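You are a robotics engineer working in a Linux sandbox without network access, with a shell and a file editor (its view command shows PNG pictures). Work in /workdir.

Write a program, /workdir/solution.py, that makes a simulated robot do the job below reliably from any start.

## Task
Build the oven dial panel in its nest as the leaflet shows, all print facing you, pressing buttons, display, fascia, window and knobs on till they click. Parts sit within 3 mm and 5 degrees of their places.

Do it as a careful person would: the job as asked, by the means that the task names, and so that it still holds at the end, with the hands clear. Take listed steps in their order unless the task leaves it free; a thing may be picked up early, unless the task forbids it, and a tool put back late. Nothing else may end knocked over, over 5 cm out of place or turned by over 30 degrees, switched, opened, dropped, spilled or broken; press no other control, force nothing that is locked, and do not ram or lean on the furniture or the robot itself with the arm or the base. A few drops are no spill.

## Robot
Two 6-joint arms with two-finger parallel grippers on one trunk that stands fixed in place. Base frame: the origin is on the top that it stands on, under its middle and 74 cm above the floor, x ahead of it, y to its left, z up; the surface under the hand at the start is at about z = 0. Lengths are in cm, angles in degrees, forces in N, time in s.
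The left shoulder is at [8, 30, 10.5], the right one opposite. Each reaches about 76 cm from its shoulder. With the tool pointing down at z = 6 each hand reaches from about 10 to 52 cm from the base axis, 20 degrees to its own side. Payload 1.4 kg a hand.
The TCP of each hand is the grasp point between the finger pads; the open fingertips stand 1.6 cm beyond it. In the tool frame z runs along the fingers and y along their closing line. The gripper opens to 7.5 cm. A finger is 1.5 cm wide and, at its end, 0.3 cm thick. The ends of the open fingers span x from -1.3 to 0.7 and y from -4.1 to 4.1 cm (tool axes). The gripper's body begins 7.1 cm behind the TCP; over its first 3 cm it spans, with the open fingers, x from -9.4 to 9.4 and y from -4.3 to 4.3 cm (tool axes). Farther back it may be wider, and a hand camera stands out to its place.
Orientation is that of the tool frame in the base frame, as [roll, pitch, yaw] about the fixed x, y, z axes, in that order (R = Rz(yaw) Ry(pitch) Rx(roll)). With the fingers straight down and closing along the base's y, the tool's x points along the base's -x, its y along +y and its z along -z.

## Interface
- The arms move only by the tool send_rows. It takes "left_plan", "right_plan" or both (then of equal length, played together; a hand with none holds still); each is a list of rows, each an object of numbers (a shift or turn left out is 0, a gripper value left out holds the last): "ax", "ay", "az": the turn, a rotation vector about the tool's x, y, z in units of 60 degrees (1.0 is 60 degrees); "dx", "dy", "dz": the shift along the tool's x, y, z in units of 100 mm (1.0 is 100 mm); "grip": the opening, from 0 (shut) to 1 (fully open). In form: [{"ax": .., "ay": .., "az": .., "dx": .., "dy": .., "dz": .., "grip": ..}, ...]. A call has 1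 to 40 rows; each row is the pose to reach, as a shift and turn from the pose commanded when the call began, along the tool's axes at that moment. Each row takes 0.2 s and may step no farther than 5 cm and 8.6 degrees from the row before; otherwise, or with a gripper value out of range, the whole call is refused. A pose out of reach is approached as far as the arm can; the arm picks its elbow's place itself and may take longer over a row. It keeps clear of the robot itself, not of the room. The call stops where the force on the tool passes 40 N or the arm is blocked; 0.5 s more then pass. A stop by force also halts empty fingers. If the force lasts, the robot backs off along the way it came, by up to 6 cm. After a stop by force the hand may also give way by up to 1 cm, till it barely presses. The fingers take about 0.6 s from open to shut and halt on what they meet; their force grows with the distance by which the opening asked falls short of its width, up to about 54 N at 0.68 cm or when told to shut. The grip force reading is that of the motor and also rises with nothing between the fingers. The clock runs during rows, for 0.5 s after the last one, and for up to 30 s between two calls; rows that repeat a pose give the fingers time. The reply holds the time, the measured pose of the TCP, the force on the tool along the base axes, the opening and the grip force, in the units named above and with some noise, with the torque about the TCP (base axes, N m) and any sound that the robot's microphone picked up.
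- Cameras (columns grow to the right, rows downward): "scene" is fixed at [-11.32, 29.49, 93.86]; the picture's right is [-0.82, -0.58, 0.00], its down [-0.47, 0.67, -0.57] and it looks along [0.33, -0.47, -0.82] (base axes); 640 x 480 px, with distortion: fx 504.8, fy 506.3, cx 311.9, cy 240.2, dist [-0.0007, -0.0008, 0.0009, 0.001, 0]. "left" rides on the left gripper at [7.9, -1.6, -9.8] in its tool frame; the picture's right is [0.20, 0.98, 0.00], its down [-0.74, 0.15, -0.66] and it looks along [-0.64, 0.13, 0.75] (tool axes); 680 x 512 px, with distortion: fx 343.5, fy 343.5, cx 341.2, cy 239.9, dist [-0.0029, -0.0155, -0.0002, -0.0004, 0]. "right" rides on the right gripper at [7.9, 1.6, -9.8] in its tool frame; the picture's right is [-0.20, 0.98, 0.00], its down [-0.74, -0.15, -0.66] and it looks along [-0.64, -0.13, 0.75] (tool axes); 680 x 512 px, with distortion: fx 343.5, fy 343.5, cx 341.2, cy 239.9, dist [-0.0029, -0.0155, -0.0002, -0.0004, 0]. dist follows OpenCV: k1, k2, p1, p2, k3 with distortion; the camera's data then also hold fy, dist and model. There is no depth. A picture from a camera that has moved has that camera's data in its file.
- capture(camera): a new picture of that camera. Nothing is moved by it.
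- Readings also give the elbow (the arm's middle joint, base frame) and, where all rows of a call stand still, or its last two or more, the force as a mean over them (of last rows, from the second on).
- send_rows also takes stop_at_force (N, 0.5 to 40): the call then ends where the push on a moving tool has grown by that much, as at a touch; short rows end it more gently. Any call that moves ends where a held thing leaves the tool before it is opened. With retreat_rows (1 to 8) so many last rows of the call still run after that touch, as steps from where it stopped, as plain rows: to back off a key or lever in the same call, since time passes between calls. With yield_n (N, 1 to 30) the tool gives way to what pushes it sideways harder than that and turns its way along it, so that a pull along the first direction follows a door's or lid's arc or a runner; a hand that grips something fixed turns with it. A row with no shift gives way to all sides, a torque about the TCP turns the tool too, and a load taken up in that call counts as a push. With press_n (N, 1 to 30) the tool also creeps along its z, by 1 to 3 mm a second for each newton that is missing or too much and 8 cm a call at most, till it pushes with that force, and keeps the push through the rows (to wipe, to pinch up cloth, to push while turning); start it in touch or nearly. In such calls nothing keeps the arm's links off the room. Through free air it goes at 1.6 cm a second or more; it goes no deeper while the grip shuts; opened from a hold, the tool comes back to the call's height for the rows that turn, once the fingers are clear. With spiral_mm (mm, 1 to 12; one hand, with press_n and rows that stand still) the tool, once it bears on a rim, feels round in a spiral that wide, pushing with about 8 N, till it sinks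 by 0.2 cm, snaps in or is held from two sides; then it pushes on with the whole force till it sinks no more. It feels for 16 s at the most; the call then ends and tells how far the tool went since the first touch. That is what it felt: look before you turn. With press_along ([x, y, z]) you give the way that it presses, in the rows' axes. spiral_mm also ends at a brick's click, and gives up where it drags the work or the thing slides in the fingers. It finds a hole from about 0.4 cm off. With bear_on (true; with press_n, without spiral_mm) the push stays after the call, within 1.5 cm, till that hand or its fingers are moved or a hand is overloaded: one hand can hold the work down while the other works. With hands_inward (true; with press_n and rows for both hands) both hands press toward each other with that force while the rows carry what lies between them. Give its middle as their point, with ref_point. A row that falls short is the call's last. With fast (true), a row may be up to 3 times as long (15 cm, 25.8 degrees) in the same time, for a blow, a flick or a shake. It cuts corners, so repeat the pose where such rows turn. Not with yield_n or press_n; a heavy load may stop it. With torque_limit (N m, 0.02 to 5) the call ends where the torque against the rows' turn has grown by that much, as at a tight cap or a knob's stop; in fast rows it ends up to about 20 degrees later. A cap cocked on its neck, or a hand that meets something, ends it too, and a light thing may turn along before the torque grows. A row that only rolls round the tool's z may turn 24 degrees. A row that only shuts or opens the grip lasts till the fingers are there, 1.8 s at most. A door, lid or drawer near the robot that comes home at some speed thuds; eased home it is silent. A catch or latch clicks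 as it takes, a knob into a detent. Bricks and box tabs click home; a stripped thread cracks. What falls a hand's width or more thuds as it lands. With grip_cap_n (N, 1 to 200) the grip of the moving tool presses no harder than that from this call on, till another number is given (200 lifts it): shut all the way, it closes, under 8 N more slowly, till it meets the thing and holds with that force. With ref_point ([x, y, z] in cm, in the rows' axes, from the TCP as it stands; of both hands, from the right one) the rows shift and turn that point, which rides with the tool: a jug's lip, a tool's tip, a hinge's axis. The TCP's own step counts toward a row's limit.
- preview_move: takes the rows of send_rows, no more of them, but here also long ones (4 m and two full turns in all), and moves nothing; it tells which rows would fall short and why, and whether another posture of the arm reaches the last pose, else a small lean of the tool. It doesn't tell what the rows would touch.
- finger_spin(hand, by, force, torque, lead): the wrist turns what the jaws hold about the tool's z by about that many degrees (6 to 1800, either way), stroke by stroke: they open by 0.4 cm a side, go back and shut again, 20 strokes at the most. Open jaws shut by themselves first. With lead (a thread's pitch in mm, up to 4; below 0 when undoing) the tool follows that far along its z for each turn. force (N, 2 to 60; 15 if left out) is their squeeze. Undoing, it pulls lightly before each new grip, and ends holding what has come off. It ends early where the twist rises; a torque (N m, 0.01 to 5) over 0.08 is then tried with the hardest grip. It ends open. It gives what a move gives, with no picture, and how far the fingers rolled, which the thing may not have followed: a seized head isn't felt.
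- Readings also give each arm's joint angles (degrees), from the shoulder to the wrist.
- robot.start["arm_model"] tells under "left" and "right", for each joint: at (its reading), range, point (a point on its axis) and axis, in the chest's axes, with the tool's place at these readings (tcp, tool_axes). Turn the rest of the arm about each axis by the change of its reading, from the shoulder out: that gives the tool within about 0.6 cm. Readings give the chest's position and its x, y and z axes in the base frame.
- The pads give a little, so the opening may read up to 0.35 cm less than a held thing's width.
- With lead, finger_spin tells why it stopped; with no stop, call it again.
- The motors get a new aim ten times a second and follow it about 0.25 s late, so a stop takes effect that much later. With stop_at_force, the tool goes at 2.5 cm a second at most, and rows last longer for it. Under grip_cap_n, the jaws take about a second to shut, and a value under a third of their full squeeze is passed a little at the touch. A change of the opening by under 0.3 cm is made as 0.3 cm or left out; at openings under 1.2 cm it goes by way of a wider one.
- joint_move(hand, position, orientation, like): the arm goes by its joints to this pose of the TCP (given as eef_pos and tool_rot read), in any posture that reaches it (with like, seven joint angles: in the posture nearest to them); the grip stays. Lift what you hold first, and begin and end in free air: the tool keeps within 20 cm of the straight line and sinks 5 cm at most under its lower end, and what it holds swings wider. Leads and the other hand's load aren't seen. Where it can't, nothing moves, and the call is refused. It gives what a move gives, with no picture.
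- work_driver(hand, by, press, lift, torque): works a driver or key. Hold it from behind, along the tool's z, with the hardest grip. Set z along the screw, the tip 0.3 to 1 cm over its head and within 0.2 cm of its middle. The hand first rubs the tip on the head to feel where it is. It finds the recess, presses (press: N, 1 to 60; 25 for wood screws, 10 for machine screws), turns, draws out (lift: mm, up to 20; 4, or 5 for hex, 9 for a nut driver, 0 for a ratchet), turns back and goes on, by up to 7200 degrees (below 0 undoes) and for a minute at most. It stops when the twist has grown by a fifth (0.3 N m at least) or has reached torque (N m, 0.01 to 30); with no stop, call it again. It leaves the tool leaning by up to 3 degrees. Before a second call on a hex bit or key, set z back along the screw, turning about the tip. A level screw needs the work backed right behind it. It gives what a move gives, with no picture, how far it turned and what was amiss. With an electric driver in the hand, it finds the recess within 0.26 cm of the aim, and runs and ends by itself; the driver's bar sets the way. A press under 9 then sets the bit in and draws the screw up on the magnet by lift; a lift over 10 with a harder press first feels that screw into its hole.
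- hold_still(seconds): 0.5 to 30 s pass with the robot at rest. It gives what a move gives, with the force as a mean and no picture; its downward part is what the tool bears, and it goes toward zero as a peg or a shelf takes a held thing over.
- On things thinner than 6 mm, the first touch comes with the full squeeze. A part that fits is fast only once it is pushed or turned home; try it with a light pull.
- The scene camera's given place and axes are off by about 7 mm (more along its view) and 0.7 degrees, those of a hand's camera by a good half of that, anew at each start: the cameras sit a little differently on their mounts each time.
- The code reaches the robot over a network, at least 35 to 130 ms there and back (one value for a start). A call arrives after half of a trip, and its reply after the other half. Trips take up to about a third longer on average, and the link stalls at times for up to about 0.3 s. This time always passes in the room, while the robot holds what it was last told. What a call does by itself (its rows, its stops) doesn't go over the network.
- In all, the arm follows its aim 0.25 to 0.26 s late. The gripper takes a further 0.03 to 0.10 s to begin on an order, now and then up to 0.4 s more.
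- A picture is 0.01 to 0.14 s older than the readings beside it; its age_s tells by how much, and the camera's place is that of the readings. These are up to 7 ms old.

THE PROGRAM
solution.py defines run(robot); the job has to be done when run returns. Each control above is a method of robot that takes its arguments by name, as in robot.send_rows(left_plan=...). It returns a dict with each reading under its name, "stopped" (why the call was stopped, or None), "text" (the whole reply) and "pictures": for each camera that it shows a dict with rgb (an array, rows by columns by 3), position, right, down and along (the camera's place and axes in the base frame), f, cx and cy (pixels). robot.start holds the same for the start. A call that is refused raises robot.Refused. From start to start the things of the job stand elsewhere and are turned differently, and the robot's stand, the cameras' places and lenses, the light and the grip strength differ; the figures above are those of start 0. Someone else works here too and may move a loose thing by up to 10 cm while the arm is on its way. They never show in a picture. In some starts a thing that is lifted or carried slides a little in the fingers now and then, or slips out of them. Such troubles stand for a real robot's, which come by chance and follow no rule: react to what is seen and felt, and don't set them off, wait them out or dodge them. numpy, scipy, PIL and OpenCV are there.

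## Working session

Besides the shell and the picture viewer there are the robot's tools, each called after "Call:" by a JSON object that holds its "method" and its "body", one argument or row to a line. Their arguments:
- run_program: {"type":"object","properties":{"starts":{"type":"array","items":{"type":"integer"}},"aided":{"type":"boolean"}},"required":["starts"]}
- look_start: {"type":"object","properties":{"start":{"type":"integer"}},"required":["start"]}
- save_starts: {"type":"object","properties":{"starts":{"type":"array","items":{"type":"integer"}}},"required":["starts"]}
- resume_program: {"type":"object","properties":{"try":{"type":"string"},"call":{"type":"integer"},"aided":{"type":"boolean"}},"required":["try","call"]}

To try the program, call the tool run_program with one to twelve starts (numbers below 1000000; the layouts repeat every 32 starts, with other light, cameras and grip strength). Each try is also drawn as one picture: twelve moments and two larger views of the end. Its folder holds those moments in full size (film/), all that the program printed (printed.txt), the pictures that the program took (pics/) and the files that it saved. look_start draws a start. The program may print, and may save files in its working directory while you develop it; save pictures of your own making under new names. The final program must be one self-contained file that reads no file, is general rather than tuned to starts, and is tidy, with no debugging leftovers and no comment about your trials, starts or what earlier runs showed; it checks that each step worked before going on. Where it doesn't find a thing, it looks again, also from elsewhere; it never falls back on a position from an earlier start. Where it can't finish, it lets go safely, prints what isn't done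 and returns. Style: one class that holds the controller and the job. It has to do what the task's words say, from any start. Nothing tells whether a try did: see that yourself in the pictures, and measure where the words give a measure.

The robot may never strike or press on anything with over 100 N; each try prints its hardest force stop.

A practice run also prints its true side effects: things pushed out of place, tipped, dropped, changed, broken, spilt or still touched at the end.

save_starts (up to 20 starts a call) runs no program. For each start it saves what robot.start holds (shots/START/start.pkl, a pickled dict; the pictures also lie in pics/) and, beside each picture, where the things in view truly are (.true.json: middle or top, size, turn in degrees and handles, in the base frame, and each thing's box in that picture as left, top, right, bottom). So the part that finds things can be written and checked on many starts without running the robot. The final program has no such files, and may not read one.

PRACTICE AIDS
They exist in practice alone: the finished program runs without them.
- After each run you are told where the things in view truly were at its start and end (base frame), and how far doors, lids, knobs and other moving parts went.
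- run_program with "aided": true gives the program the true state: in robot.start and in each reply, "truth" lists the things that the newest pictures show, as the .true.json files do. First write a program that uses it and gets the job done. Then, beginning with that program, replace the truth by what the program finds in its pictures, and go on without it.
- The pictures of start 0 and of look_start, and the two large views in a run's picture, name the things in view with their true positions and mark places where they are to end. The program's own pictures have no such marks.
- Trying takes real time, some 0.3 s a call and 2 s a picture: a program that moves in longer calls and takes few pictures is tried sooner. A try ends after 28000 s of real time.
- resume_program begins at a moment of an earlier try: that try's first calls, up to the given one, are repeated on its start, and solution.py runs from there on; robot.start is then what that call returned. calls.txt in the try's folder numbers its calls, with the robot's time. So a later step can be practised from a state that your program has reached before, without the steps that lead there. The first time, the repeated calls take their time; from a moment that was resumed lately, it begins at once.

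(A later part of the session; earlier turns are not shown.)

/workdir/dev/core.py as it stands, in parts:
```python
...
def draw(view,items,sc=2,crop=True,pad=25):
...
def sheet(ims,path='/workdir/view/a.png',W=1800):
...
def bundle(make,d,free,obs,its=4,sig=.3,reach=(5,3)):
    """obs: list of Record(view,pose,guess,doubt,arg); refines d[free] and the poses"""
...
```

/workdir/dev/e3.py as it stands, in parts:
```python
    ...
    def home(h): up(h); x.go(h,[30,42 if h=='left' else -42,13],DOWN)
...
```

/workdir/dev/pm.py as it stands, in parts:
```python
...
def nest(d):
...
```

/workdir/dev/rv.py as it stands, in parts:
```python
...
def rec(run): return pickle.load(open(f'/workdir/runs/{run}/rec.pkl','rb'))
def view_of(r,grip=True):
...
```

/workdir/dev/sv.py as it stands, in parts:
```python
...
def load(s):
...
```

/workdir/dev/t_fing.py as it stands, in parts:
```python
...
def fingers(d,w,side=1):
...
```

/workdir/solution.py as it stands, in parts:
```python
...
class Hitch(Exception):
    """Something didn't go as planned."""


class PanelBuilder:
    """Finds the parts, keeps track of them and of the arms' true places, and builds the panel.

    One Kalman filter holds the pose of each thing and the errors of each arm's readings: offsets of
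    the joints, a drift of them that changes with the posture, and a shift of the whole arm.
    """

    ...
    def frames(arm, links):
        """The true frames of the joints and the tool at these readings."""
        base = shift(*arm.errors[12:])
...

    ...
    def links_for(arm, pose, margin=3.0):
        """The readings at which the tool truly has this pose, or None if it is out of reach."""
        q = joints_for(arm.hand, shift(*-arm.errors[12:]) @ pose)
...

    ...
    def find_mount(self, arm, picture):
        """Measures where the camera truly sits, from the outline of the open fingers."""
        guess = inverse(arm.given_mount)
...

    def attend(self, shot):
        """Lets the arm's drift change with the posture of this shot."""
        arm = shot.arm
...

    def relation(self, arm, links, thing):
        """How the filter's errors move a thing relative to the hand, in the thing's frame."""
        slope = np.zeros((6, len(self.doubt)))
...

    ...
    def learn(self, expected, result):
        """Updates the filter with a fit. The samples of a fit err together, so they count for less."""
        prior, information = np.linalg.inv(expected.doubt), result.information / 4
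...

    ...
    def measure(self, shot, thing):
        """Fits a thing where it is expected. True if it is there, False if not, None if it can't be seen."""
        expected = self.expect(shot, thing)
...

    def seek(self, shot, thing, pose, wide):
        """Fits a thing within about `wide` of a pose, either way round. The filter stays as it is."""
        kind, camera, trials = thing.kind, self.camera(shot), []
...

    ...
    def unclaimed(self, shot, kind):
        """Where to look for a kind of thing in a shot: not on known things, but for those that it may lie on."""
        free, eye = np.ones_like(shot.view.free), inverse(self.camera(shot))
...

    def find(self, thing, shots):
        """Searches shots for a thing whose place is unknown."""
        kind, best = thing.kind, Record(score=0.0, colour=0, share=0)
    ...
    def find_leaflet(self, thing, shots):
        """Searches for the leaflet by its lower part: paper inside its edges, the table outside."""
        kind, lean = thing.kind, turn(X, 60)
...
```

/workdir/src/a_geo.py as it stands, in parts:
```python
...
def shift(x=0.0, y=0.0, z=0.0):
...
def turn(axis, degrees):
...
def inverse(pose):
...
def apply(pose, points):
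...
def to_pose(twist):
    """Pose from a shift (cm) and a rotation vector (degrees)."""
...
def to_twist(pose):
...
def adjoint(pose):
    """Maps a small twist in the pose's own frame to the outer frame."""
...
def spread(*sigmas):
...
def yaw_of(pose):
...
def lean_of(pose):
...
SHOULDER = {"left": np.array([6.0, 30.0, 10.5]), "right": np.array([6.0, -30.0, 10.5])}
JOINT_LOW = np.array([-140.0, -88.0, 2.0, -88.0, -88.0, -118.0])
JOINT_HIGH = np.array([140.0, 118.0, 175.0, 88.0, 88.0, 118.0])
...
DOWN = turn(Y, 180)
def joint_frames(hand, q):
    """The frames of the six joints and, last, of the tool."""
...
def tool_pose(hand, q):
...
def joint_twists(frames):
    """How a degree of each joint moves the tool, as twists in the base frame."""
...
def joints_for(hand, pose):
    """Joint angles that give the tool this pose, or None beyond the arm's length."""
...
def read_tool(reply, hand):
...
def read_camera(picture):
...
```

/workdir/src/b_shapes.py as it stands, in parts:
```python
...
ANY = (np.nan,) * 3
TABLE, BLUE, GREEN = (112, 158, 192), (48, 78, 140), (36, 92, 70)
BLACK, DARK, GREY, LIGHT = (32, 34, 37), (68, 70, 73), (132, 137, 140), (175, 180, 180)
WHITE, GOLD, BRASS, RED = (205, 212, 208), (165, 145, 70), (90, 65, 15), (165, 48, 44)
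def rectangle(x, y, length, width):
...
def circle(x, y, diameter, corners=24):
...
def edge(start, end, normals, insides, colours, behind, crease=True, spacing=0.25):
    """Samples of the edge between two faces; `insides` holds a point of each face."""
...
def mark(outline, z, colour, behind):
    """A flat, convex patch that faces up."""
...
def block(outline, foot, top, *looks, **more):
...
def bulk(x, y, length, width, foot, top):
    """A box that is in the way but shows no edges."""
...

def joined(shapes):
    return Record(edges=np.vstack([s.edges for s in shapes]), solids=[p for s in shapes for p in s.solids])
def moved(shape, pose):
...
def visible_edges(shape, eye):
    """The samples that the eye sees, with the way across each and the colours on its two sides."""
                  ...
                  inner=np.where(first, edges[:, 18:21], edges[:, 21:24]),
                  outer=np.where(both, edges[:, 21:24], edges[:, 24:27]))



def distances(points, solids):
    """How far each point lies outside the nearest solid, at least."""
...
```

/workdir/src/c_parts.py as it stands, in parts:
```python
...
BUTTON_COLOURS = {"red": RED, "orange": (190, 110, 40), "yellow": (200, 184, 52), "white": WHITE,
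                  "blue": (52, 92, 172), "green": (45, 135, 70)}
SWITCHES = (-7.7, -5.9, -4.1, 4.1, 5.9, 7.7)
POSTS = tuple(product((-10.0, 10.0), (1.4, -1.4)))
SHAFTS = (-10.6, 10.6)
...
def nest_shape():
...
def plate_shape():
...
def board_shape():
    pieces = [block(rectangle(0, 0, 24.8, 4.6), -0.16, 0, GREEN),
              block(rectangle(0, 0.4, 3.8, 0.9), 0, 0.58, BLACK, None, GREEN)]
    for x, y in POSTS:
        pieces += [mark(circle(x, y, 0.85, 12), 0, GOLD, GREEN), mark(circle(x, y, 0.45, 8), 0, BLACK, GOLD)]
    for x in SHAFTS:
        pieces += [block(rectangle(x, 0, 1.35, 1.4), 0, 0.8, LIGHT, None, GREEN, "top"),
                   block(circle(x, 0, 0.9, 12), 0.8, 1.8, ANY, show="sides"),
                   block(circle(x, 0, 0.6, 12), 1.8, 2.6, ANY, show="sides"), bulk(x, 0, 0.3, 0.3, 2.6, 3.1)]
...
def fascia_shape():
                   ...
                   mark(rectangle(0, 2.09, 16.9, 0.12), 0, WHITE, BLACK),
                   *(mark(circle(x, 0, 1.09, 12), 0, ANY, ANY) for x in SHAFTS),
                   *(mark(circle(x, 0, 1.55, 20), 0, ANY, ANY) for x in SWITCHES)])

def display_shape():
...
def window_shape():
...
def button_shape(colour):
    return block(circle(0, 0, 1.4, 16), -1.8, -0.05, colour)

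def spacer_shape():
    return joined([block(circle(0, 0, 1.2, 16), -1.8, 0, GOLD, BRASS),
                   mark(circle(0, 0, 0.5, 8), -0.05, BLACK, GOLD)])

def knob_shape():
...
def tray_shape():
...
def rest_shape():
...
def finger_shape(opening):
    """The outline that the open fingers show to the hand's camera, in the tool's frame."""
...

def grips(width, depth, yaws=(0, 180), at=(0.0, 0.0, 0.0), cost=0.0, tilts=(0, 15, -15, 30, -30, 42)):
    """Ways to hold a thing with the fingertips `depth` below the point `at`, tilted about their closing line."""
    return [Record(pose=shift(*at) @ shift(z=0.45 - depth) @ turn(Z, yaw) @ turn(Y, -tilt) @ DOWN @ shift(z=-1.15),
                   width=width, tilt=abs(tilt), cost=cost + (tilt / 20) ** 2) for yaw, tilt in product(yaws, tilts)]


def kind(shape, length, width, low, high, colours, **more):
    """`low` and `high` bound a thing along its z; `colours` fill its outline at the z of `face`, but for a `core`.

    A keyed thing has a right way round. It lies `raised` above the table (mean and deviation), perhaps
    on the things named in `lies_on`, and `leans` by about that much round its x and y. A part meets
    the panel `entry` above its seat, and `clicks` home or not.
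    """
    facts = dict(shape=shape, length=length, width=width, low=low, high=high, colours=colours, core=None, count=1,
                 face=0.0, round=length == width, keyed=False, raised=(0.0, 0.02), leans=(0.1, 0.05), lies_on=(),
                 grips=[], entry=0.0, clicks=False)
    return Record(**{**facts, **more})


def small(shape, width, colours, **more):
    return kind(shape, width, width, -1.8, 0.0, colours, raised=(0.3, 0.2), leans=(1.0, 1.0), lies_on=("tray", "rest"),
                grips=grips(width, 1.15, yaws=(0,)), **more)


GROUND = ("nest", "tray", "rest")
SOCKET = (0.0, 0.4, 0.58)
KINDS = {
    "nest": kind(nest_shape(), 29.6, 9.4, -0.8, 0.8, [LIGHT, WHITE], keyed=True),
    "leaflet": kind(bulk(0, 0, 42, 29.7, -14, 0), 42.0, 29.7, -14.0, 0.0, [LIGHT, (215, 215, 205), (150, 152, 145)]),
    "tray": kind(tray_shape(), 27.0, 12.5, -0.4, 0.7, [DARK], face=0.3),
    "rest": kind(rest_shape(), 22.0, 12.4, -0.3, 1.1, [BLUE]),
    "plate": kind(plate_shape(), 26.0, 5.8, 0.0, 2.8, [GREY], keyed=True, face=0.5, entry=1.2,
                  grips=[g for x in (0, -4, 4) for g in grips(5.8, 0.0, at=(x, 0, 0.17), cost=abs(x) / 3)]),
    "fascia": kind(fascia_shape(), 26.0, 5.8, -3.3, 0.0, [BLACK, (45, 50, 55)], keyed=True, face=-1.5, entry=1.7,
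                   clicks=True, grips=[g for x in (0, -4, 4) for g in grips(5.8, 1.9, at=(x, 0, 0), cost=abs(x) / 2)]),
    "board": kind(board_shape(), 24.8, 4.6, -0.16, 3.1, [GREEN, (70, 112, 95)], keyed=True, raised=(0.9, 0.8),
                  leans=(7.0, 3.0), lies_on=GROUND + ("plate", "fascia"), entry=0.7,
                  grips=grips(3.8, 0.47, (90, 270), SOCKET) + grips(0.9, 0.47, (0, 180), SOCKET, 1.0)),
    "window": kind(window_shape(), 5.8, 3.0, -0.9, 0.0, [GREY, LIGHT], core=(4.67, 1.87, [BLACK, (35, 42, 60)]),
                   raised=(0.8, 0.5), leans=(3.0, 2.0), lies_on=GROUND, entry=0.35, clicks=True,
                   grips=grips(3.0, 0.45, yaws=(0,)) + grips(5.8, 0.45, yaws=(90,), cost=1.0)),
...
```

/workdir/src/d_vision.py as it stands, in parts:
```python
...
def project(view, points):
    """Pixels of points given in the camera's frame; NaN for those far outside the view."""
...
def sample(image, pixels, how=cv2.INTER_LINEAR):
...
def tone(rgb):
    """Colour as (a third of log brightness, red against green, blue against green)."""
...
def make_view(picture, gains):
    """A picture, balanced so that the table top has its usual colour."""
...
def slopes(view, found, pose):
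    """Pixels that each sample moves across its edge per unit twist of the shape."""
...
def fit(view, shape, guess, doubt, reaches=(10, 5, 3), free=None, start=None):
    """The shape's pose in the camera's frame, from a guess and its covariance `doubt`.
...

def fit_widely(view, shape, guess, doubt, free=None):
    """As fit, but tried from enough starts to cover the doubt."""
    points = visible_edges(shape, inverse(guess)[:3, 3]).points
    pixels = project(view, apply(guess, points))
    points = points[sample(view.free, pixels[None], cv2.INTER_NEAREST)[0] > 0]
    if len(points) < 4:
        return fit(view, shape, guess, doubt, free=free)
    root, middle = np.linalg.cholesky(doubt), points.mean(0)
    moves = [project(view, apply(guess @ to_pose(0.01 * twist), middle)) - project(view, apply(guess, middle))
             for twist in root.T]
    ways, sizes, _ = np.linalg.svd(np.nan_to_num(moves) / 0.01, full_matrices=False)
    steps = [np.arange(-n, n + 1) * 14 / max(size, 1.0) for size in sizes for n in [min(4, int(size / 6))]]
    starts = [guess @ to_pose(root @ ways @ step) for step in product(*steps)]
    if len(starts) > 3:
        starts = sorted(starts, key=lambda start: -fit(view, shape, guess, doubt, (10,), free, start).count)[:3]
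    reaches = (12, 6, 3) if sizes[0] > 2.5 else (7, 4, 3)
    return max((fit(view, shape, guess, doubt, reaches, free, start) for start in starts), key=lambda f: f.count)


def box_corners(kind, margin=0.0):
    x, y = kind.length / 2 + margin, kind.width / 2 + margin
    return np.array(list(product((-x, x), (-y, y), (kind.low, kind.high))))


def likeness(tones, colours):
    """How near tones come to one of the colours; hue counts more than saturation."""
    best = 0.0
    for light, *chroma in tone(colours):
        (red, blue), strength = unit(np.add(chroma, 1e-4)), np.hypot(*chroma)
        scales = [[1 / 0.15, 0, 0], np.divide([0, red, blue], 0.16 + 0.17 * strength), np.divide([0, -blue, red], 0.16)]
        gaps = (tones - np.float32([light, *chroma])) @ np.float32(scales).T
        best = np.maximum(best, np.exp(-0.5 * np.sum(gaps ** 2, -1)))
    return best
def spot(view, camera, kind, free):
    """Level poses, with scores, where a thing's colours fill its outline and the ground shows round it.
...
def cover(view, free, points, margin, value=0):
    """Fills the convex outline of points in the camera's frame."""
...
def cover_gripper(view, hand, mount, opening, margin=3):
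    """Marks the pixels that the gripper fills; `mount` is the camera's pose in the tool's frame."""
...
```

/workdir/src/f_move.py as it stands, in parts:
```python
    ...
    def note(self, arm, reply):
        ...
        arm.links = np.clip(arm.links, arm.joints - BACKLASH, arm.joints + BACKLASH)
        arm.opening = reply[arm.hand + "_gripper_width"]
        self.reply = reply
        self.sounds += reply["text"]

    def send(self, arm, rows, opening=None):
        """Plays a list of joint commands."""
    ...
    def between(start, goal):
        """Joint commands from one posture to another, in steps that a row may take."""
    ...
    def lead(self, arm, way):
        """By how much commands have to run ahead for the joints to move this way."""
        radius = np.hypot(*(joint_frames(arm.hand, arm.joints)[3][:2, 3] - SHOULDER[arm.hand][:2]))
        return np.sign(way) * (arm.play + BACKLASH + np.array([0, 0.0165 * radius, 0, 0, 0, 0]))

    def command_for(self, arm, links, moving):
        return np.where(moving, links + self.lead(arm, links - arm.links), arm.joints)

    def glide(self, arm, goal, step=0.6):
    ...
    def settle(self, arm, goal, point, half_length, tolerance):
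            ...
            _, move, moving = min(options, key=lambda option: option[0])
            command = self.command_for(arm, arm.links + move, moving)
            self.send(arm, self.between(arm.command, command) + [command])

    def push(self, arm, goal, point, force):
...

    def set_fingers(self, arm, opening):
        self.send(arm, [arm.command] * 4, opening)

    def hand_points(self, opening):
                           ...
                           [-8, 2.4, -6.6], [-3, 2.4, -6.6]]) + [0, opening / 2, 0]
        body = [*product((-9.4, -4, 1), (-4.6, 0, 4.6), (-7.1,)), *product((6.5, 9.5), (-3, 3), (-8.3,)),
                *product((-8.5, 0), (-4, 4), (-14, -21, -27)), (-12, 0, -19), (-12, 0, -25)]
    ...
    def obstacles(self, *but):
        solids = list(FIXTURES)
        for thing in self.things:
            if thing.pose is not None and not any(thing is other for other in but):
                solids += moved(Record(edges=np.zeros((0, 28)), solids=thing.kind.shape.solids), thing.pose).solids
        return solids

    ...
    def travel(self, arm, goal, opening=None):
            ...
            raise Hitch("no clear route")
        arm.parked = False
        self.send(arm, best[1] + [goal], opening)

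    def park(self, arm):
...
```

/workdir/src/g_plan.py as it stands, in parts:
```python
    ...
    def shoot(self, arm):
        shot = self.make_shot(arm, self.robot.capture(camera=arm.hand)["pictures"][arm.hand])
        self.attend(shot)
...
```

```bash
cd /workdir/dev && cat > t_ctl3.py <<'E'
from core import *
C=pickle.load(open(f'/workdir/runs/{sys.argv[1]}/ctl.pkl','rb'))
c=[x for x in C if x[7]==sys.argv[2]]
for x in c[int(sys.argv[3]):int(sys.argv[4])]: print(x[1][:6],'ask',x[4]-x[2],'got',x[5]-x[2])
E
python t_ctl3.py 012_start5 fascia 3 15;  python t_ctl3.py 012_start14 fascia 3 12
```

```text
glide ask [ 0.    1.57  6.18 -7.66  0.    0.  ] got [-0.07  1.44  5.77 -7.01  0.03 -0.03]
settle ask [ 0.    0.8   0.   -0.84  0.    0.  ] got [ 0.1   0.52  0.08 -0.38 -0.07 -0.09]
settle ask [ 0.   -0.7   0.   -0.51  0.    0.  ] got [-0.19 -0.15 -0.03 -0.02 -0.02  0.19]
settle ask [ 0.   -0.64  0.    0.    0.   -0.56] got [-0.18 -0.38  0.04  0.03  0.04 -0.03]
settle ask [ 0.    0.73  0.   -0.55  0.57  0.  ] got [-0.17  0.16  0.11 -0.09  0.15  0.15]
settle ask [ 0.    0.    0.   -0.55  0.6   0.  ] got [-0.01  0.01 -0.06  0.04  0.    0.01]
settle ask [ 0.    0.    0.   -0.53  0.6   0.  ] got [ 0.    0.01  0.02 -0.02  0.    0.  ]
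settle ask [ 0.    0.    0.   -0.53  0.6   0.  ] got [ 0.   -0.01 -0.02  0.02  0.    0.  ]
settle ask [ 0.    0.    0.   -0.53  0.6   0.  ] got [-0.03 -0.01  0.    0.    0.    0.03]
settle ask [ 0.    0.    0.   -0.58  0.62  0.  ] got [ 0.07  0.04  0.01 -0.06  0.    0.03]
settle ask [ 0.    0.    0.   -0.56  0.62  0.  ] got [0. 0. 0. 0. 0. 0.]
settle ask [ 0.    0.    0.   -0.56  0.62  0.  ] got [ 0.   -0.01 -0.02  0.02  0.    0.  ]
glide ask [ 0.    1.78  5.9  -7.07 -0.9   0.  ] got [ 0.04  1.4   5.39 -6.78  0.   -0.04]
settle ask [ 0.    1.16  0.    0.69 -0.97  0.  ] got [ 0.04  0.94  0.08  0.54  0.06 -0.  ]
settle ask [ 0.   -0.96  0.   -0.89 -1.04  0.  ] got [-0.09 -0.09 -0.01 -0.33 -0.04 -0.01]
settle ask [ 0.   -0.86  0.   -0.56 -0.99  0.  ] got [-0.1  -0.19  0.01 -0.05 -0.03  0.05]
settle ask [ 0.   -0.73  0.   -0.52 -0.83  0.51] got [-0.02 -0.26 -0.05 -0.27  0.01  0.34]
settle ask [ 0.    0.65  0.    0.75 -0.81 -0.57] got [-0.21  0.03  0.11  0.43  0.01 -0.03]
settle ask [ 0.   -0.69  0.   -0.77 -0.58  0.  ] got [-0.24 -0.11 -0.05 -0.69 -0.05  0.23]
settle ask [0.76 0.   0.   0.92 0.   0.  ] got [ 0.38  0.1  -0.02  0.36  0.04  0.02]
settle ask [ 0.37 -0.65  0.    0.6   0.    0.  ] got [-0.01 -0.04 -0.    0.04 -0.    0.01]
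```

```bash
cd /workdir/dev && cat > t_board.py <<'E'
from rv import *
def board(d):
    p=[block(rectangle(0,0,d['L'],d['W']),-d['t'],0,GREEN,(110,130,110)),block(rectangle(0,d['sy'],d['sL'],d['sW']),0,d['sh'],BLACK,None,GREEN)]
    for x,y in POSTS: p+=[mark(circle(np.sign(x)*d['px'],np.sign(y)*d['py'],d['rD'],12),0,GOLD,GREEN),mark(circle(np.sign(x)*d['px'],np.sign(y)*d['py'],d['rd'],8),0,BLACK,GOLD)]
    for s in (-1,1):
        x=s*d['ex']; p+=[block(rectangle(x,0,d['eL'],d['eW']),0,d['eh'],LIGHT,None,GREEN,'top'),block(circle(x,0,d['bd'],12),d['eh'],1.8,ANY,show='sides'),block(circle(x,0,d['ad'],12),1.8,2.6,ANY,show='sides'),bulk(x,0,.3,.3,2.6,3.1)]
    for x,c in zip(SWITCHES,BUTTON_COLOURS.values()): p+=[mark(rectangle(x,d['ly'],d['lL'],d['lW']),0,c,GREEN),block(rectangle(x,0,d['w'],d['w']),0,d['wh'],BLACK,None,GREEN),bulk(x,0,.3,.3,.4,1.1)]
    return joined(p)
D=dict(L=24.8,W=4.6,t=.16,sy=.4,sL=3.8,sW=.9,sh=.58,px=10,py=1.4,rD=.85,rd=.45,ex=10.6,eL=1.35,eW=1.4,eh=.8,bd=.9,ad=.6,ly=-1.15,lL=1.22,lW=.47,w=1.2,wh=.4)
obs=[]
for run in ('012_start0','012_start14','012_start5','012_start2'):
    for i,r in enumerate(rec(run)):
        for f in r['fits']:
            if f[0]=='board' and np.linalg.norm(f[1][:3,3])<20: obs.append(Record(view=view_of(r),guess=f[1],pose=f[1],doubt=spread(.5,.5,.5,3,3,3),n=(run,i),s=f[2]))
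print([(o.n[1],round(o.s,2)) for o in obs])
d=bundle(board,D,[k for k in D if k not in('px',)],obs,6,reach=(7,4,3))
sheet([draw(o.view,[(board(d),o.pose)],1.5,pad=8) for o in obs[-1:]+obs[:1]])
E
python t_board.py
```

```text
[(40, np.float64(0.75)), (41, np.float64(0.75)), (43, np.float64(0.81)), (44, np.float64(0.81)), (45, np.float64(0.81)), (49, np.float64(0.84)), (54, np.float64(0.76)), (55, np.float64(0.76)), (59, np.float64(0.68)), (40, np.float64(0.87)), (41, np.float64(0.87)), (43, np.float64(0.87)), (44, np.float64(0.82)), (45, np.float64(0.82)), (49, np.float64(0.81)), (44, np.float64(0.57)), (45, np.float64(0.59))]
dict(L=24.790,W=4.625,t=0.176,sy=0.411,sL=3.801,sW=0.903,sh=0.585,px=10.000,py=1.399,rD=0.844,rd=0.496,ex=10.616,eL=1.394,eW=1.432,eh=0.768,bd=0.870,ad=0.592,ly=-1.151,lL=1.220,lW=0.471,w=1.182,wh=0.395)
sd>.02: {'eL': 0.04, 'eW': 0.03, 'eh': 0.02}
share 0.73 [0.68 0.69 0.69 0.69 0.69 0.76 0.75 0.74 0.68 0.86 0.87 0.71 0.67 0.66 0.75 0.75 0.76]
```

View /workdir/view/a.png

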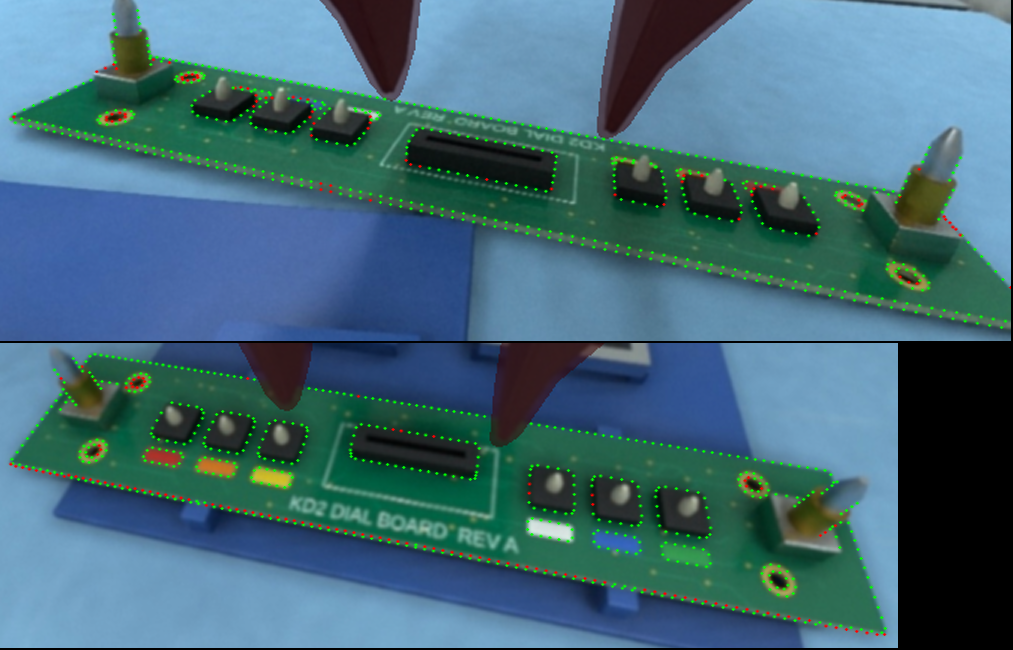

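```bash
cd /workdir && cp -r src src_v1 && python - <<'E'
def sub(p,a,b):
    s=open(p).read(); assert a in s,(p,a); open(p,'w').write(s.replace(a,b))
c='src/c_parts.py'
sub(c,"block(rectangle(0, 0, 24.8, 4.6), -0.16, 0, GREEN),","block(rectangle(0, 0, 24.8, 4.62), -0.17, 0, GREEN, (110, 130, 110)),")
sub(c,"mark(circle(x, y, 0.45, 8), 0, BLACK, GOLD)]","mark(circle(x, y, 0.5, 8), 0, BLACK, GOLD)]")
sub(c,"block(rectangle(x, 0, 1.35, 1.4), 0, 0.8,","block(rectangle(x, 0, 1.4, 1.4), 0, 0.8,")
sub(c,"circle(x, 0, 0.9, 12), 0.8, 1.8","circle(x, 0, 0.88, 12), 0.8, 1.8")
sub(c,"mark(circle(x, 0, 1.09, 12), 0, ANY, ANY)","mark(circle(x, 0, 1.09, 12), 0, ANY, TABLE)")
sub(c,"mark(circle(x, 0, 1.55, 20), 0, ANY, ANY)","mark(circle(x, 0, 1.55, 20), 0, ANY, TABLE)")
sub(c,"block(circle(0, 0, 1.4, 16), -1.8, -0.05, colour)","block(circle(0, 0, 1.4, 28), -1.8, -0.05, colour)")
sub(c,"block(circle(0, 0, 1.2, 16), -1.8, 0, GOLD, BRASS)","block(circle(0, 0, 1.2, 24), -1.8, 0, GOLD, BRASS)")
sub(c,"mark(circle(0, 0, 0.5, 8), -0.05, BLACK, GOLD)","mark(circle(0, 0, 0.5, 12), -0.05, BLACK, GOLD)")
s=open(c).read(); i=s.index("def grips(")
s=s[:i]+'''def grips(width, depth, yaws=(0, 180), at=(0.0, 0.0, 0.0), cost=0.0, tilts=(0, 15, -15, 30, -30, 42)):
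    """Ways to hold a thing with the fingertips `depth` below the point `at`, tilted about their closing line."""
    return [Record(pose=shift(*at) @ shift(z=0.45 - depth) @ turn(Z, yaw) @ turn(Y, -tilt) @ DOWN @ shift(z=-1.15),
                   width=width, tilt=abs(tilt), cost=cost + (tilt / 20) ** 2) for yaw, tilt in product(yaws, tilts)]


def kind(shape, length, width, low, high, colours, **more):
    """What is known of a kind of thing.

    `low` and `high` bound it along its z; `colours` fill its outline at the z of `face`, but for a `core`.
    A keyed thing has a right way round. It lies `raised` above the table (mean and deviation), perhaps on
    the things named in `lies_on`, and `leans` by about that much round its x and y, unless it lies `flat`.
    A part meets the panel `entry` above its seat. One that `clicks` is pressed with the fingers `span` apart.
    """
    facts = dict(shape=shape, length=length, width=width, low=low, high=high, colours=colours, core=None, count=1,
                 face=0.0, round=length == width, keyed=False, raised=(0.0, 0.02), leans=(0.1, 0.05), flat=True,
                 lies_on=(), grips=[], entry=0.0, clicks=False, span=0.0, opening=None, stances=[shift(z=-low)])
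    return Record(**{**facts, **more})


def small(shape, width, colours, **more):
    return kind(shape, width, width, -1.8, 0.0, colours, raised=(0.3, 0.25), leans=(3.0, 3.0),
                lies_on=("tray", "rest"), grips=grips(width, 1.1, yaws=(0,)), **more)


GROUND = ("nest", "tray", "rest")
SOCKET = (0.0, 0.4, 0.58)
KINDS = {
    "nest": kind(nest_shape(), 29.6, 9.4, -0.8, 0.6, [LIGHT, WHITE], keyed=True),
    "leaflet": kind(bulk(0, 0, 42, 29.7, -14, 0), 42.0, 29.7, -14.0, 0.0, [LIGHT, (215, 215, 205), (150, 152, 145)]),
    "tray": kind(tray_shape(), 27.0, 12.5, -0.4, 0.7, [DARK], face=0.3),
    "rest": kind(rest_shape(), 22.0, 12.4, -0.3, 1.1, [BLUE], keyed=True),
    "plate": kind(plate_shape(), 26.0, 5.8, 0.0, 2.8, [GREY], keyed=True, face=0.5, raised=(0.0, 0.3),
                  leans=(2.0, 1.0), entry=1.0,
                  grips=[g for x in (0, -4, 4) for g in grips(5.8, 0.0, at=(x, 0, 0.2), cost=abs(x) / 3)]),
    "fascia": kind(fascia_shape(), 26.0, 5.8, -3.3, 0.0, [BLACK, (45, 50, 55)], keyed=True, face=-1.5,
                   raised=(0.0, 0.3), leans=(2.0, 1.0), entry=1.6, clicks=True, span=4.1, opening=(5.0, 2.2),
                   grips=[g for x in (0, -4, 4) for g in grips(5.8, 1.9, at=(x, 0, 0), cost=abs(x) / 2)]),
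    "board": kind(board_shape(), 24.8, 4.6, -0.16, 3.2, [GREEN, (70, 112, 95)], keyed=True, raised=(0.9, 0.8),
                  leans=(7.0, 3.0), flat=False, lies_on=GROUND + ("plate", "fascia"), entry=0.7,
                  grips=grips(3.8, 0.5, (90, 270), SOCKET) + grips(0.9, 0.5, (0, 180), SOCKET, 1.0)),
    "window": kind(window_shape(), 5.8, 3.0, -0.9, 0.0, [GREY, LIGHT], core=(4.67, 1.87, [BLACK, (35, 42, 60)]),
                   raised=(0.8, 0.5), leans=(3.0, 2.0), lies_on=GROUND, entry=0.4, clicks=True,
                   grips=grips(3.0, 0.45, yaws=(0,)) + grips(5.8, 0.45, yaws=(90,), cost=1.0)),
    "display": kind(display_shape(), 5.0, 2.2, -1.4, 0.0, [BLACK, DARK], core=(3.85, 1.25, [DARK, GREY, LIGHT]),
                    keyed=True, raised=(0.1, 0.5), leans=(20.0, 6.0), flat=False, lies_on=GROUND, entry=0.55,
                    clicks=True, grips=grips(2.2, 0.65) + grips(5.0, 0.7, (90, 270), cost=0.5)),
    **{name: small(button_shape(colour), 1.4, [colour, np.multiply(colour, 0.8 if colour is WHITE else 0.55)],
                   face=-0.7, entry=0.7, clicks=True) for name, colour in BUTTON_COLOURS.items()},
    "knob": small(knob_shape(), 2.8, [LIGHT, WHITE], count=2, entry=1.2, clicks=True),
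    "spacer": small(spacer_shape(), 1.2, [GOLD, BRASS], count=4, face=-0.6, entry=2.5),
}

# The leaflet's steps: each part, what it sits on, and its seat in the frame of that.
STEPS = [Record(name=name, base=base, seat=shift(*at)) for name, base, at in (
    ("plate", "nest", (0, 0, 0)), *(("spacer", "nest", (x, y, 2.1)) for x, y in POSTS), ("board", "nest", (0, 0, 2.26)),
    *((name, "board", (x, 0, 2.22)) for name, x in zip(BUTTON_COLOURS, SWITCHES)), ("display", "board", (0, 0, 1.45)),
    ("fascia", "nest", (0, 0, 4.1)), ("window", "nest", (0, 0, 4.75)),
    *(("knob", "board", (x, 0, 3.74)) for x in SHAFTS))]
'''
open(c,'w').write(s)

d='src/d_vision.py'
s=open(d).read(); i=s.index("def fit_widely("); j=s.index("def box_corners(")
s=s[:i]+'''def fit_widely(view, shape, guess, doubt, free=None):
    """As fit, but tried from enough starts to cover the doubt."""
    points = visible_edges(shape, inverse(guess)[:3, 3]).points
    pixels = project(view, apply(guess, points))
    shown = sample(view.free, pixels[None], cv2.INTER_NEAREST)[0] > 0 if len(points) else []
    if np.sum(shown) < 4:
        return fit(view, shape, guess, doubt, free=free)
    root = np.linalg.cholesky(doubt)
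    moves = [(project(view, apply(guess @ to_pose(0.01 * twist), points)) - pixels)[shown].ravel() for twist in root.T]
    ways, sizes, _ = np.linalg.svd(np.nan_to_num(moves) / (0.01 * np.sqrt(np.sum(shown))), full_matrices=False)
    steps = [np.arange(-n, n + 1) * 14 / max(size, 1.0)
             for size, most in zip(sizes, (4, 3, 1)) for n in [min(most, int(size / 6))]]
    starts = [guess @ to_pose(root @ ways[:, :3] @ step) for step in product(*steps)]
    if len(starts) > 3:
        starts = sorted(starts, key=lambda start: -fit(view, shape, guess, doubt, (10,), free, start).count)[:3]
    reaches = (12, 6, 3) if sizes[0] > 2.5 else (7, 4, 3)
    return max((fit(view, shape, guess, doubt, reaches, free, start) for start in starts), key=lambda f: f.count)


def polish(view, shape, guess, doubt, best):
    """Nudges a fit by a few pixels each way that the doubt allows, in case it has caught on a wrong edge."""
    root = np.linalg.cholesky(doubt)
    if best.count > 4:
        _, sizes, ways = np.linalg.svd(slopes(view, best.found, best.pose) @ root, full_matrices=False)
        for size, way in zip(sizes / np.sqrt(len(best.found.points)), ways):
            for nudge in (-2.5, 2.5) if size > 1 else ():
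                other = fit(view, shape, guess, doubt, (5, 3), start=best.pose @ to_pose(root @ way * nudge / size))
                best = other if other.count > 1.03 * best.count else best
    return best


'''+s[j:]
open(d,'w').write(s)
E
cat > src/e_map.py <<'E'


# ---------------------------------------------------------------- the controller and the job

HANDS = ("left", "right")
HOME = np.array([0.0, 25.0, 75.0, 80.0, 0.0, 0.0])
OFFSETS = spread(0.8, 0.8, 1.4, 2.8, 1.6, 2.5)
DRIFT = spread(0.2, 0.3, 0.3, 0.5, 0.35, 0.3)
BACKLASH = np.array([0.19, 0.0, 0.0, 0.1, 0.07, 0.0])  # between a joint's reading and its link
PLAY = np.array([0.29, 0.1, 0.52, 0.44, 0.39, 0.37])  # by which friction holds a joint short of its command
STIFFNESS = np.radians([80.0, 80.0, 80.0, 10.0, 10.0, 10.0])  # N m a degree
TIPS, FOREMOST = np.array([0.0, 0.0, 1.2]), np.array([0.3, 0.0, 1.6])
SWEEPS = (((8, 72, 85, -26, 90), (-55, -25, 5, 35, 65)), ((8, 72, 85, 26, -90), (-85, -60, -35, -10, 15, 40)),
          ((10, 65, 85, 0, 0), (-80, -55, -30, -5, 20, 45, 70)))
SEARCH = ((0, 0), (0, 0), (0.14, 0), (-0.14, 0), (0, 0.12), (0, -0.12), (0.28, 0), (-0.28, 0),
          *product((0.17, -0.17), repeat=2))
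ROW_UNITS = dict(dx=10, dy=10, dz=10, ax=60, ay=60, az=60)
FIXTURES = [*block(circle(-2, 0, 17, 8), 0, 90, ANY, show="").solids,
            *(block(circle(*at[:2], 12, 8), 0, 16, ANY, show="").solids[0] for at in SHOULDER.values()),
            *(bulk(*at[:2], 8, 21, 0, 0.6).solids[0] for at in SHOULDER.values())]


class Hitch(Exception):
    """Something didn't go as planned."""


class PanelBuilder:
    """Finds the parts, keeps track of them and of the arms' true places, and builds the panel.

    One Kalman filter holds the pose of each thing and the errors of each arm's readings: offsets of
    the joints, a drift of them that changes with the posture, and a shift of the whole arm.
    """

    def __init__(self, robot):
        self.robot, self.reply = robot, robot.start
        self.things = [Record(name=name, kind=kind, shape=kind.shape, stance=kind.stances[0], pose=None, fitted=False,
                              hint=None) for name, kind in KINDS.items() for _ in range(kind.count)]
        for i, thing in enumerate(self.things):
            thing.slot = slice(30 + 6 * i, 36 + 6 * i)
        self.named = {thing.name: thing for thing in self.things}
        self.nest, self.board = self.named["nest"], self.named["board"]
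        self.steps, self.snapped = list(STEPS), False
        self.doubt = np.zeros((self.things[-1].slot.stop,) * 2)
        self.arms = [self.make_arm(hand, 15 * i) for i, hand in enumerate(HANDS)]

    def make_arm(self, hand, first):
        aim = read_tool(self.reply, hand)
        q, mount = joints_for(hand, aim), inverse(aim) @ read_camera(self.reply["pictures"][hand])
        arm = Record(hand=hand, aim=aim, command=q, joints=q, links=q, seen_at=q, slack=np.zeros((2, 6)),
                     given_mount=mount, mount=mount, gains=np.ones(3), errors=np.zeros(15),
                     slot=slice(first, first + 15), drift=slice(first + 6, first + 12),
                     opening=self.reply[hand + "_gripper_width"], grip=1.0, held=None, parked=True, adrift=False)
        # The errors nearly cancel at the tool's home.
        mix = np.eye(15)
        mix[12:, :6] = -(adjoint(shift(*-tool_pose(hand, HOME)[:3, 3])) @ joint_twists(joint_frames(hand, HOME)))[:3]
        self.doubt[arm.slot, arm.slot] = mix @ block_diag(OFFSETS, DRIFT, spread(0.4, 0.4, 0.4)) @ mix.T
        return arm

    # ------------------------------------------------------------ knowing where things are

    def known(self, *but):
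        return [thing for thing in self.things if thing.pose is not None and all(thing is not other for other in but)]

    @staticmethod
    def frames(arm, links):
        """The true frames of the joints and the tool at these readings."""
        base = shift(*arm.errors[12:])
        return [base @ frame for frame in joint_frames(arm.hand, links + arm.errors[:6] + arm.errors[6:12])]

    def tool(self, arm, links=None):
        return self.frames(arm, arm.links if links is None else links)[-1]

    @staticmethod
    def links_for(arm, pose, margin=3.0):
        """The readings at which the tool truly has this pose, or None if it is out of reach."""
        q = joints_for(arm.hand, shift(*-arm.errors[12:]) @ pose)
        q = None if q is None else q - arm.errors[:6] - arm.errors[6:12]
        return q if q is not None and np.all((q > JOINT_LOW + margin) & (q < JOINT_HIGH - margin)) else None

    def camera(self, shot):
        return self.tool(shot.arm, shot.links) @ shot.arm.mount

    def make_shot(self, arm, picture):
        joints = joints_for(arm.hand, read_camera(picture) @ inverse(arm.given_mount))
        view = make_view(picture, arm.gains)
        arm.gains = view.gains
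        cover_gripper(view, arm.hand, arm.mount, arm.opening)
        return Record(arm=arm, view=view, links=np.clip(arm.links, joints - BACKLASH, joints + BACKLASH))

    def find_mount(self, arm, picture):
        """Measures where the camera truly sits, from the outline of the open fingers."""
        guess = inverse(arm.given_mount)
        lever = adjoint(arm.given_mount)
        result = fit_widely(make_view(picture, arm.gains), finger_shape(arm.opening), guess,
                            lever @ spread(0.22, 0.22, 0.42, 0.3, 0.3, 0.3) @ lever.T)
        arm.mount = inverse(result.pose)
        return result.share

    def attend(self, shot):
        """Lets the arm's drift change with the posture of this shot."""
        arm = shot.arm
        keep = np.exp(-np.linalg.norm(shot.links - arm.seen_at) / 40)
        arm.seen_at = shot.links
        arm.errors[6:12] *= keep
        self.doubt[arm.drift] *= keep
        self.doubt[:, arm.drift] *= keep
        self.doubt[arm.drift, arm.drift] += (1 - keep ** 2) * DRIFT

    def relation(self, arm, links, thing):
        """How the filter's errors move a thing relative to the hand, in the thing's frame."""
        slope = np.zeros((6, len(self.doubt)))
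        slope[:, thing.slot] = np.eye(6)
        twists = joint_twists(self.frames(arm, links))
        slope[:, arm.slot] = -np.hstack([twists, twists, np.eye(6, 3)])
        return adjoint(inverse(thing.pose)) @ slope

    def expect(self, shot, thing):
        slope = self.relation(shot.arm, shot.links, thing)
        doubt = slope @ self.doubt @ slope.T + spread(0.015, 0.015, 0.03, 0.2, 0.1, 0.05)
        return Record(pose=inverse(self.camera(shot)) @ thing.pose, slope=slope, doubt=doubt)

    def learn(self, expected, result):
        """Updates the filter with a fit. The samples of a fit err together, so they count for less."""
        prior, information = np.linalg.inv(expected.doubt), result.information / 4
        pull = (prior + result.information) @ to_twist(inverse(expected.pose) @ result.pose) / 4
        after = np.linalg.inv(prior + information)
        gain = self.doubt @ expected.slope.T @ prior
        step = gain @ after @ pull
        self.doubt -= gain @ (expected.doubt - after) @ gain.T
        self.doubt = (self.doubt + self.doubt.T) / 2
        for arm in self.arms:
            arm.errors += step[arm.slot]
        for thing in self.known():
            thing.pose = thing.pose @ to_pose(adjoint(inverse(thing.pose)) @ step[thing.slot])

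    def put(self, thing, pose, doubt, base=None):
        """Starts a thing's record afresh; its doubt is counted from its base, if it has one."""
        self.doubt[thing.slot] = self.doubt[base.slot] if base else 0
        self.doubt[:, thing.slot] = self.doubt[:, base.slot] if base else 0
        thing.pose = pose
        self.loosen(thing, doubt)

    def loosen(self, thing, doubt):
        self.doubt[thing.slot, thing.slot] += adjoint(thing.pose) @ doubt @ adjoint(thing.pose).T

    def measure(self, shot, thing):
        """Fits a thing where it is expected. True if it is there, False if not, None if it can't be seen."""
        expected = self.expect(shot, thing)
        result = fit_widely(shot.view, thing.shape, expected.pose, expected.doubt)
        if 0.25 < result.share < 0.75:
            result = polish(shot.view, thing.shape, expected.pose, expected.doubt, result)
        thing.result = result  # DEV
        if result.count < result.share * 25 or not result.count:
            return None
        if result.share < 0.42:
            return False
        self.learn(expected, result)
        return True

    def seek(self, shot, thing, pose, wide):
        """Fits a thing within about `wide` of a pose, either way round. The filter stays as it is."""
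        kind, camera, trials = thing.kind, self.camera(shot), []
        yaw = 0.1 if kind.round else 4.0 if kind.length > 10 else 10.0
        own = spread(wide * (1.5 if kind.length > 10 else 1.0), wide, kind.raised[1], *kind.leans, yaw)
        for flip, lean in product((0, 180)[:1 + kind.keyed], (0, -22, 22) if kind.leans[0] > 10 else (0,)):
            trial = Record(pose=pose @ turn(Z, flip) @ turn(X, lean), slot=thing.slot)
            if thing.name in ("nest", "rest") and trial.pose[0, 1] < 0:  # these face the robot
                continue
            slope = self.relation(shot.arm, shot.links, trial)[:, :30]
            slope[:2] = 0
            guess, doubt = inverse(camera) @ trial.pose, own + slope @ self.doubt[:30, :30] @ slope.T
            trials.append((guess, doubt, fit_widely(shot.view, thing.shape, guess, doubt)))
        best = max(trials, key=lambda trial: trial[2].count)
        return polish(shot.view, thing.shape, *best) if best[2].share > 0.3 else best[2]

    def ground(self, x, y):
        """The height of what a part would stand on at this place."""
        heights = np.arange(0.025, 2, 0.05)
        solids = self.obstacles(*(thing for thing in self.things if thing.name not in GROUND))
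        inside = distances(np.column_stack([np.tile([x, y], (len(heights), 1)), heights]), solids) < 0
        return heights[inside].max(initial=-0.025) + 0.025

    def accept(self, shot, thing, result):
        """Enters a fit as the thing's new place: flat on the ground if that fits as well."""
        kind, seen = thing.kind, self.camera(shot) @ result.pose @ inverse(thing.stance)
        lever, (x, y) = adjoint(inverse(thing.stance)), seen[:2, 3]
        yaw = 0.1 if kind.round and lean_of(thing.stance) < 45 else 40
        flat = self.ground(x, y) if kind.length < 10 else 0.0, 0.03, (0.1, 0.05)
        for height, rise, leans in (flat, (*kind.raised, kind.leans))[not kind.flat:]:
            self.put(thing, shift(x, y, height) @ turn(Z, yaw_of(seen)) @ thing.stance,
                     lever @ spread(20, 20, rise, *leans, yaw) @ lever.T)
            expected = self.expect(shot, thing)
            again = fit(shot.view, thing.shape, expected.pose, expected.doubt, (6, 4, 3), start=result.pose)
            if again.count > 0.85 * result.count:
                break
        self.learn(expected, again)

    def unclaimed(self, shot, kind):
        """Where to look for a kind of thing in a shot: not on known things, but for those that it may lie on."""
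        free, eye = np.ones_like(shot.view.free), inverse(self.camera(shot))
        for other in self.known():
            corners = np.maximum(apply(other.pose, box_corners(other.kind)), [-999, -999, 0])
            cover(shot.view, free, apply(eye, corners), 0, 2 * (other.name in kind.lies_on))
        return free * shot.view.free

    def find(self, thing, shots):
        """Searches shots for a thing whose place is unknown."""
        kind, best = thing.kind, Record(score=0.0, colour=0, share=0)
        spots = [(colour, pose, shot) for shot in shots
                 for colour, pose in spot(shot.view, self.camera(shot), kind, self.unclaimed(shot, kind))]
        for colour, pose, shot in sorted(spots, key=lambda s: -s[0])[:14]:
            if colour > best.score:
                result = self.seek(shot, thing, pose, 0.3 + kind.length / 20)
                score = colour * result.share ** 2
                if score > best.score:
                    best = Record(score=score, shot=shot, result=result, colour=colour, share=result.share)
        thing.best = best  # DEV
        thing.hint = (self.camera(best.shot) @ best.result.pose)[:3, 3] if best.score else None
        if best.score > 0.17:
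            self.attend(best.shot)
            self.accept(best.shot, thing, best.result)
            for shot in shots:
                if shot is not best.shot:
                    self.attend(shot)
                    self.measure(shot, thing)

    def find_leaflet(self, thing, shots):
        """Searches for the leaflet by its lower part: paper inside its edges, the table outside."""
        kind, lean = thing.kind, turn(X, 60)
        rim = [((x, 0), (0, -1)) for x in np.linspace(-17, 17, 12)]
        rim += [((side * kind.length / 2, y), (side, 0)) for side in (-1, 1) for y in (1, 3, 5, 7)]
        offsets = np.array([-2.2, -1.2, -0.4, 0.4, 1.2, 2.2])
        points = np.array([(*(np.array(at) + offset * np.array(out)), 0) for at, out in rim for offset in offsets])
        points = np.maximum(apply(lean, points), [-999, -999, 0])
        poses = np.array([shift(x, y) @ turn(Z, yaw) for x in np.arange(14, 32) + self.nest.pose[0, 3] - 4
                          for y in np.arange(-15, 15.1, 1.2) + self.nest.pose[1, 3] for yaw in range(-108, -71, 3)])
        points, scores = points @ poses[:, :3, :3].transpose(0, 2, 1) + poses[:, None, :3, 3], 0
        for shot in shots:
            tones = tone(shot.view.rgb)
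            paper = np.float32((likeness(tones, kind.colours) - likeness(tones, [TABLE])) * shot.view.free)
            seen = sample(paper, project(shot.view, apply(inverse(self.camera(shot)), points)))
            scores = scores - seen @ np.sign(np.tile(offsets, len(rim)))
        thing.best = Record(colour=scores.max() / 100, share=0)  # DEV
        if scores.max() > 20:
            self.put(thing, poses[scores.argmax()] @ lean @ shift(y=kind.width / 2), np.zeros((6, 6)))
E
python - <<'E'
def sub(p,a,b):
    s=open(p).read(); assert a in s,(p,a); open(p,'w').write(s.replace(a,b))
f='/workdir/src/f_move.py'
sub(f,'''        self.sounds += reply["text"]
''','''        self.snapped |= any(line.startswith("heard") and ("snap" in line or "click" in line)
                            for line in reply["text"].splitlines())
''')
sub(f,'''        return np.sign(way) * (arm.play + BACKLASH + np.array([0, 0.0165 * radius, 0, 0, 0, 0]))

    def command_for(self, arm, links, moving):
        return np.where(moving, links + self.lead(arm, links - arm.links), arm.joints)
''','''        play = PLAY + BACKLASH + np.array([0, 0.0165 * radius, 0, 0, 0, 0]) + np.where(way > 0, *arm.slack)
        return np.sign(way) * play

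    def resync(self, arm):
        """After a stop the commanded pose is known only roughly; a move by joints sets it exactly."""
        reply = self.robot.joint_move(hand=arm.hand, position=arm.aim[:3, 3].tolist(),
                                      orientation=Rotation.from_matrix(arm.aim[:3, :3]).as_euler("xyz", True).tolist(),
                                      like=self.reply[arm.hand + "_joint angles"])
        self.note(arm, reply)
        arm.adrift = False
''')
sub(f,'''            command = self.command_for(arm, arm.links + move, moving)
            self.send(arm, self.between(arm.command, command) + [command])
''','''            wanted = arm.links + move
            command = np.where(moving, wanted + self.lead(arm, move), arm.joints)
            self.send(arm, self.between(arm.command, command) + [command])
            # A joint that fell short gets more lead next time, and one that overshot gets less.
            short = moving * np.sign(move) * (wanted + np.sign(move) * BACKLASH - arm.joints)
            arm.slack = np.clip(arm.slack + np.array([move > 0, move < 0]) * np.clip(0.6 * short, -0.2, 0.3), -0.3, 0.8)
''')
sub(f,'''    def set_fingers(self, arm, opening):
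''','''    def ease(self, arm):
        self.send(arm, list(np.linspace(arm.command, arm.joints, 4)[1:]) + [arm.joints])
        self.send(arm, [arm.joints] * 2)

    def set_fingers(self, arm, opening):
''')
sub(f,"*product((6.5, 9.5), (-3, 3), (-8.3,)),","*product((6.5, 9.5), (-4, 4), (-8.3,)),\n                *product((11,), (-4, 4), (-10.1,)),")
sub(f,'''        for thing in self.things:
            if thing.pose is not None and not any(thing is other for other in but):
                solids += moved(Record(edges=np.zeros((0, 28)), solids=thing.kind.shape.solids), thing.pose).solids
''','''        for thing in self.known(*but):
            solids += moved(plain(thing.kind.shape), thing.pose).solids
''')
sub(f,'''        arm.parked = False
        self.send(arm, best[1] + [goal], opening)
''','''        arm.parked, arm.slack = False, arm.slack / 2
        self.send(arm, best[1] + [goal], opening)
''')
sub('/workdir/src/b_shapes.py','''def joined(shapes):''','''def plain(shape):
    """The same solids, showing no edges."""
    return Record(edges=shape.edges[:0], solids=shape.solids)


def joined(shapes):''')
sub('/workdir/src/b_shapes.py','''edges[:, 24:27]))



def distances''','''edges[:, 24:27]))


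def distances''')
E
```

```text
(no output)
```

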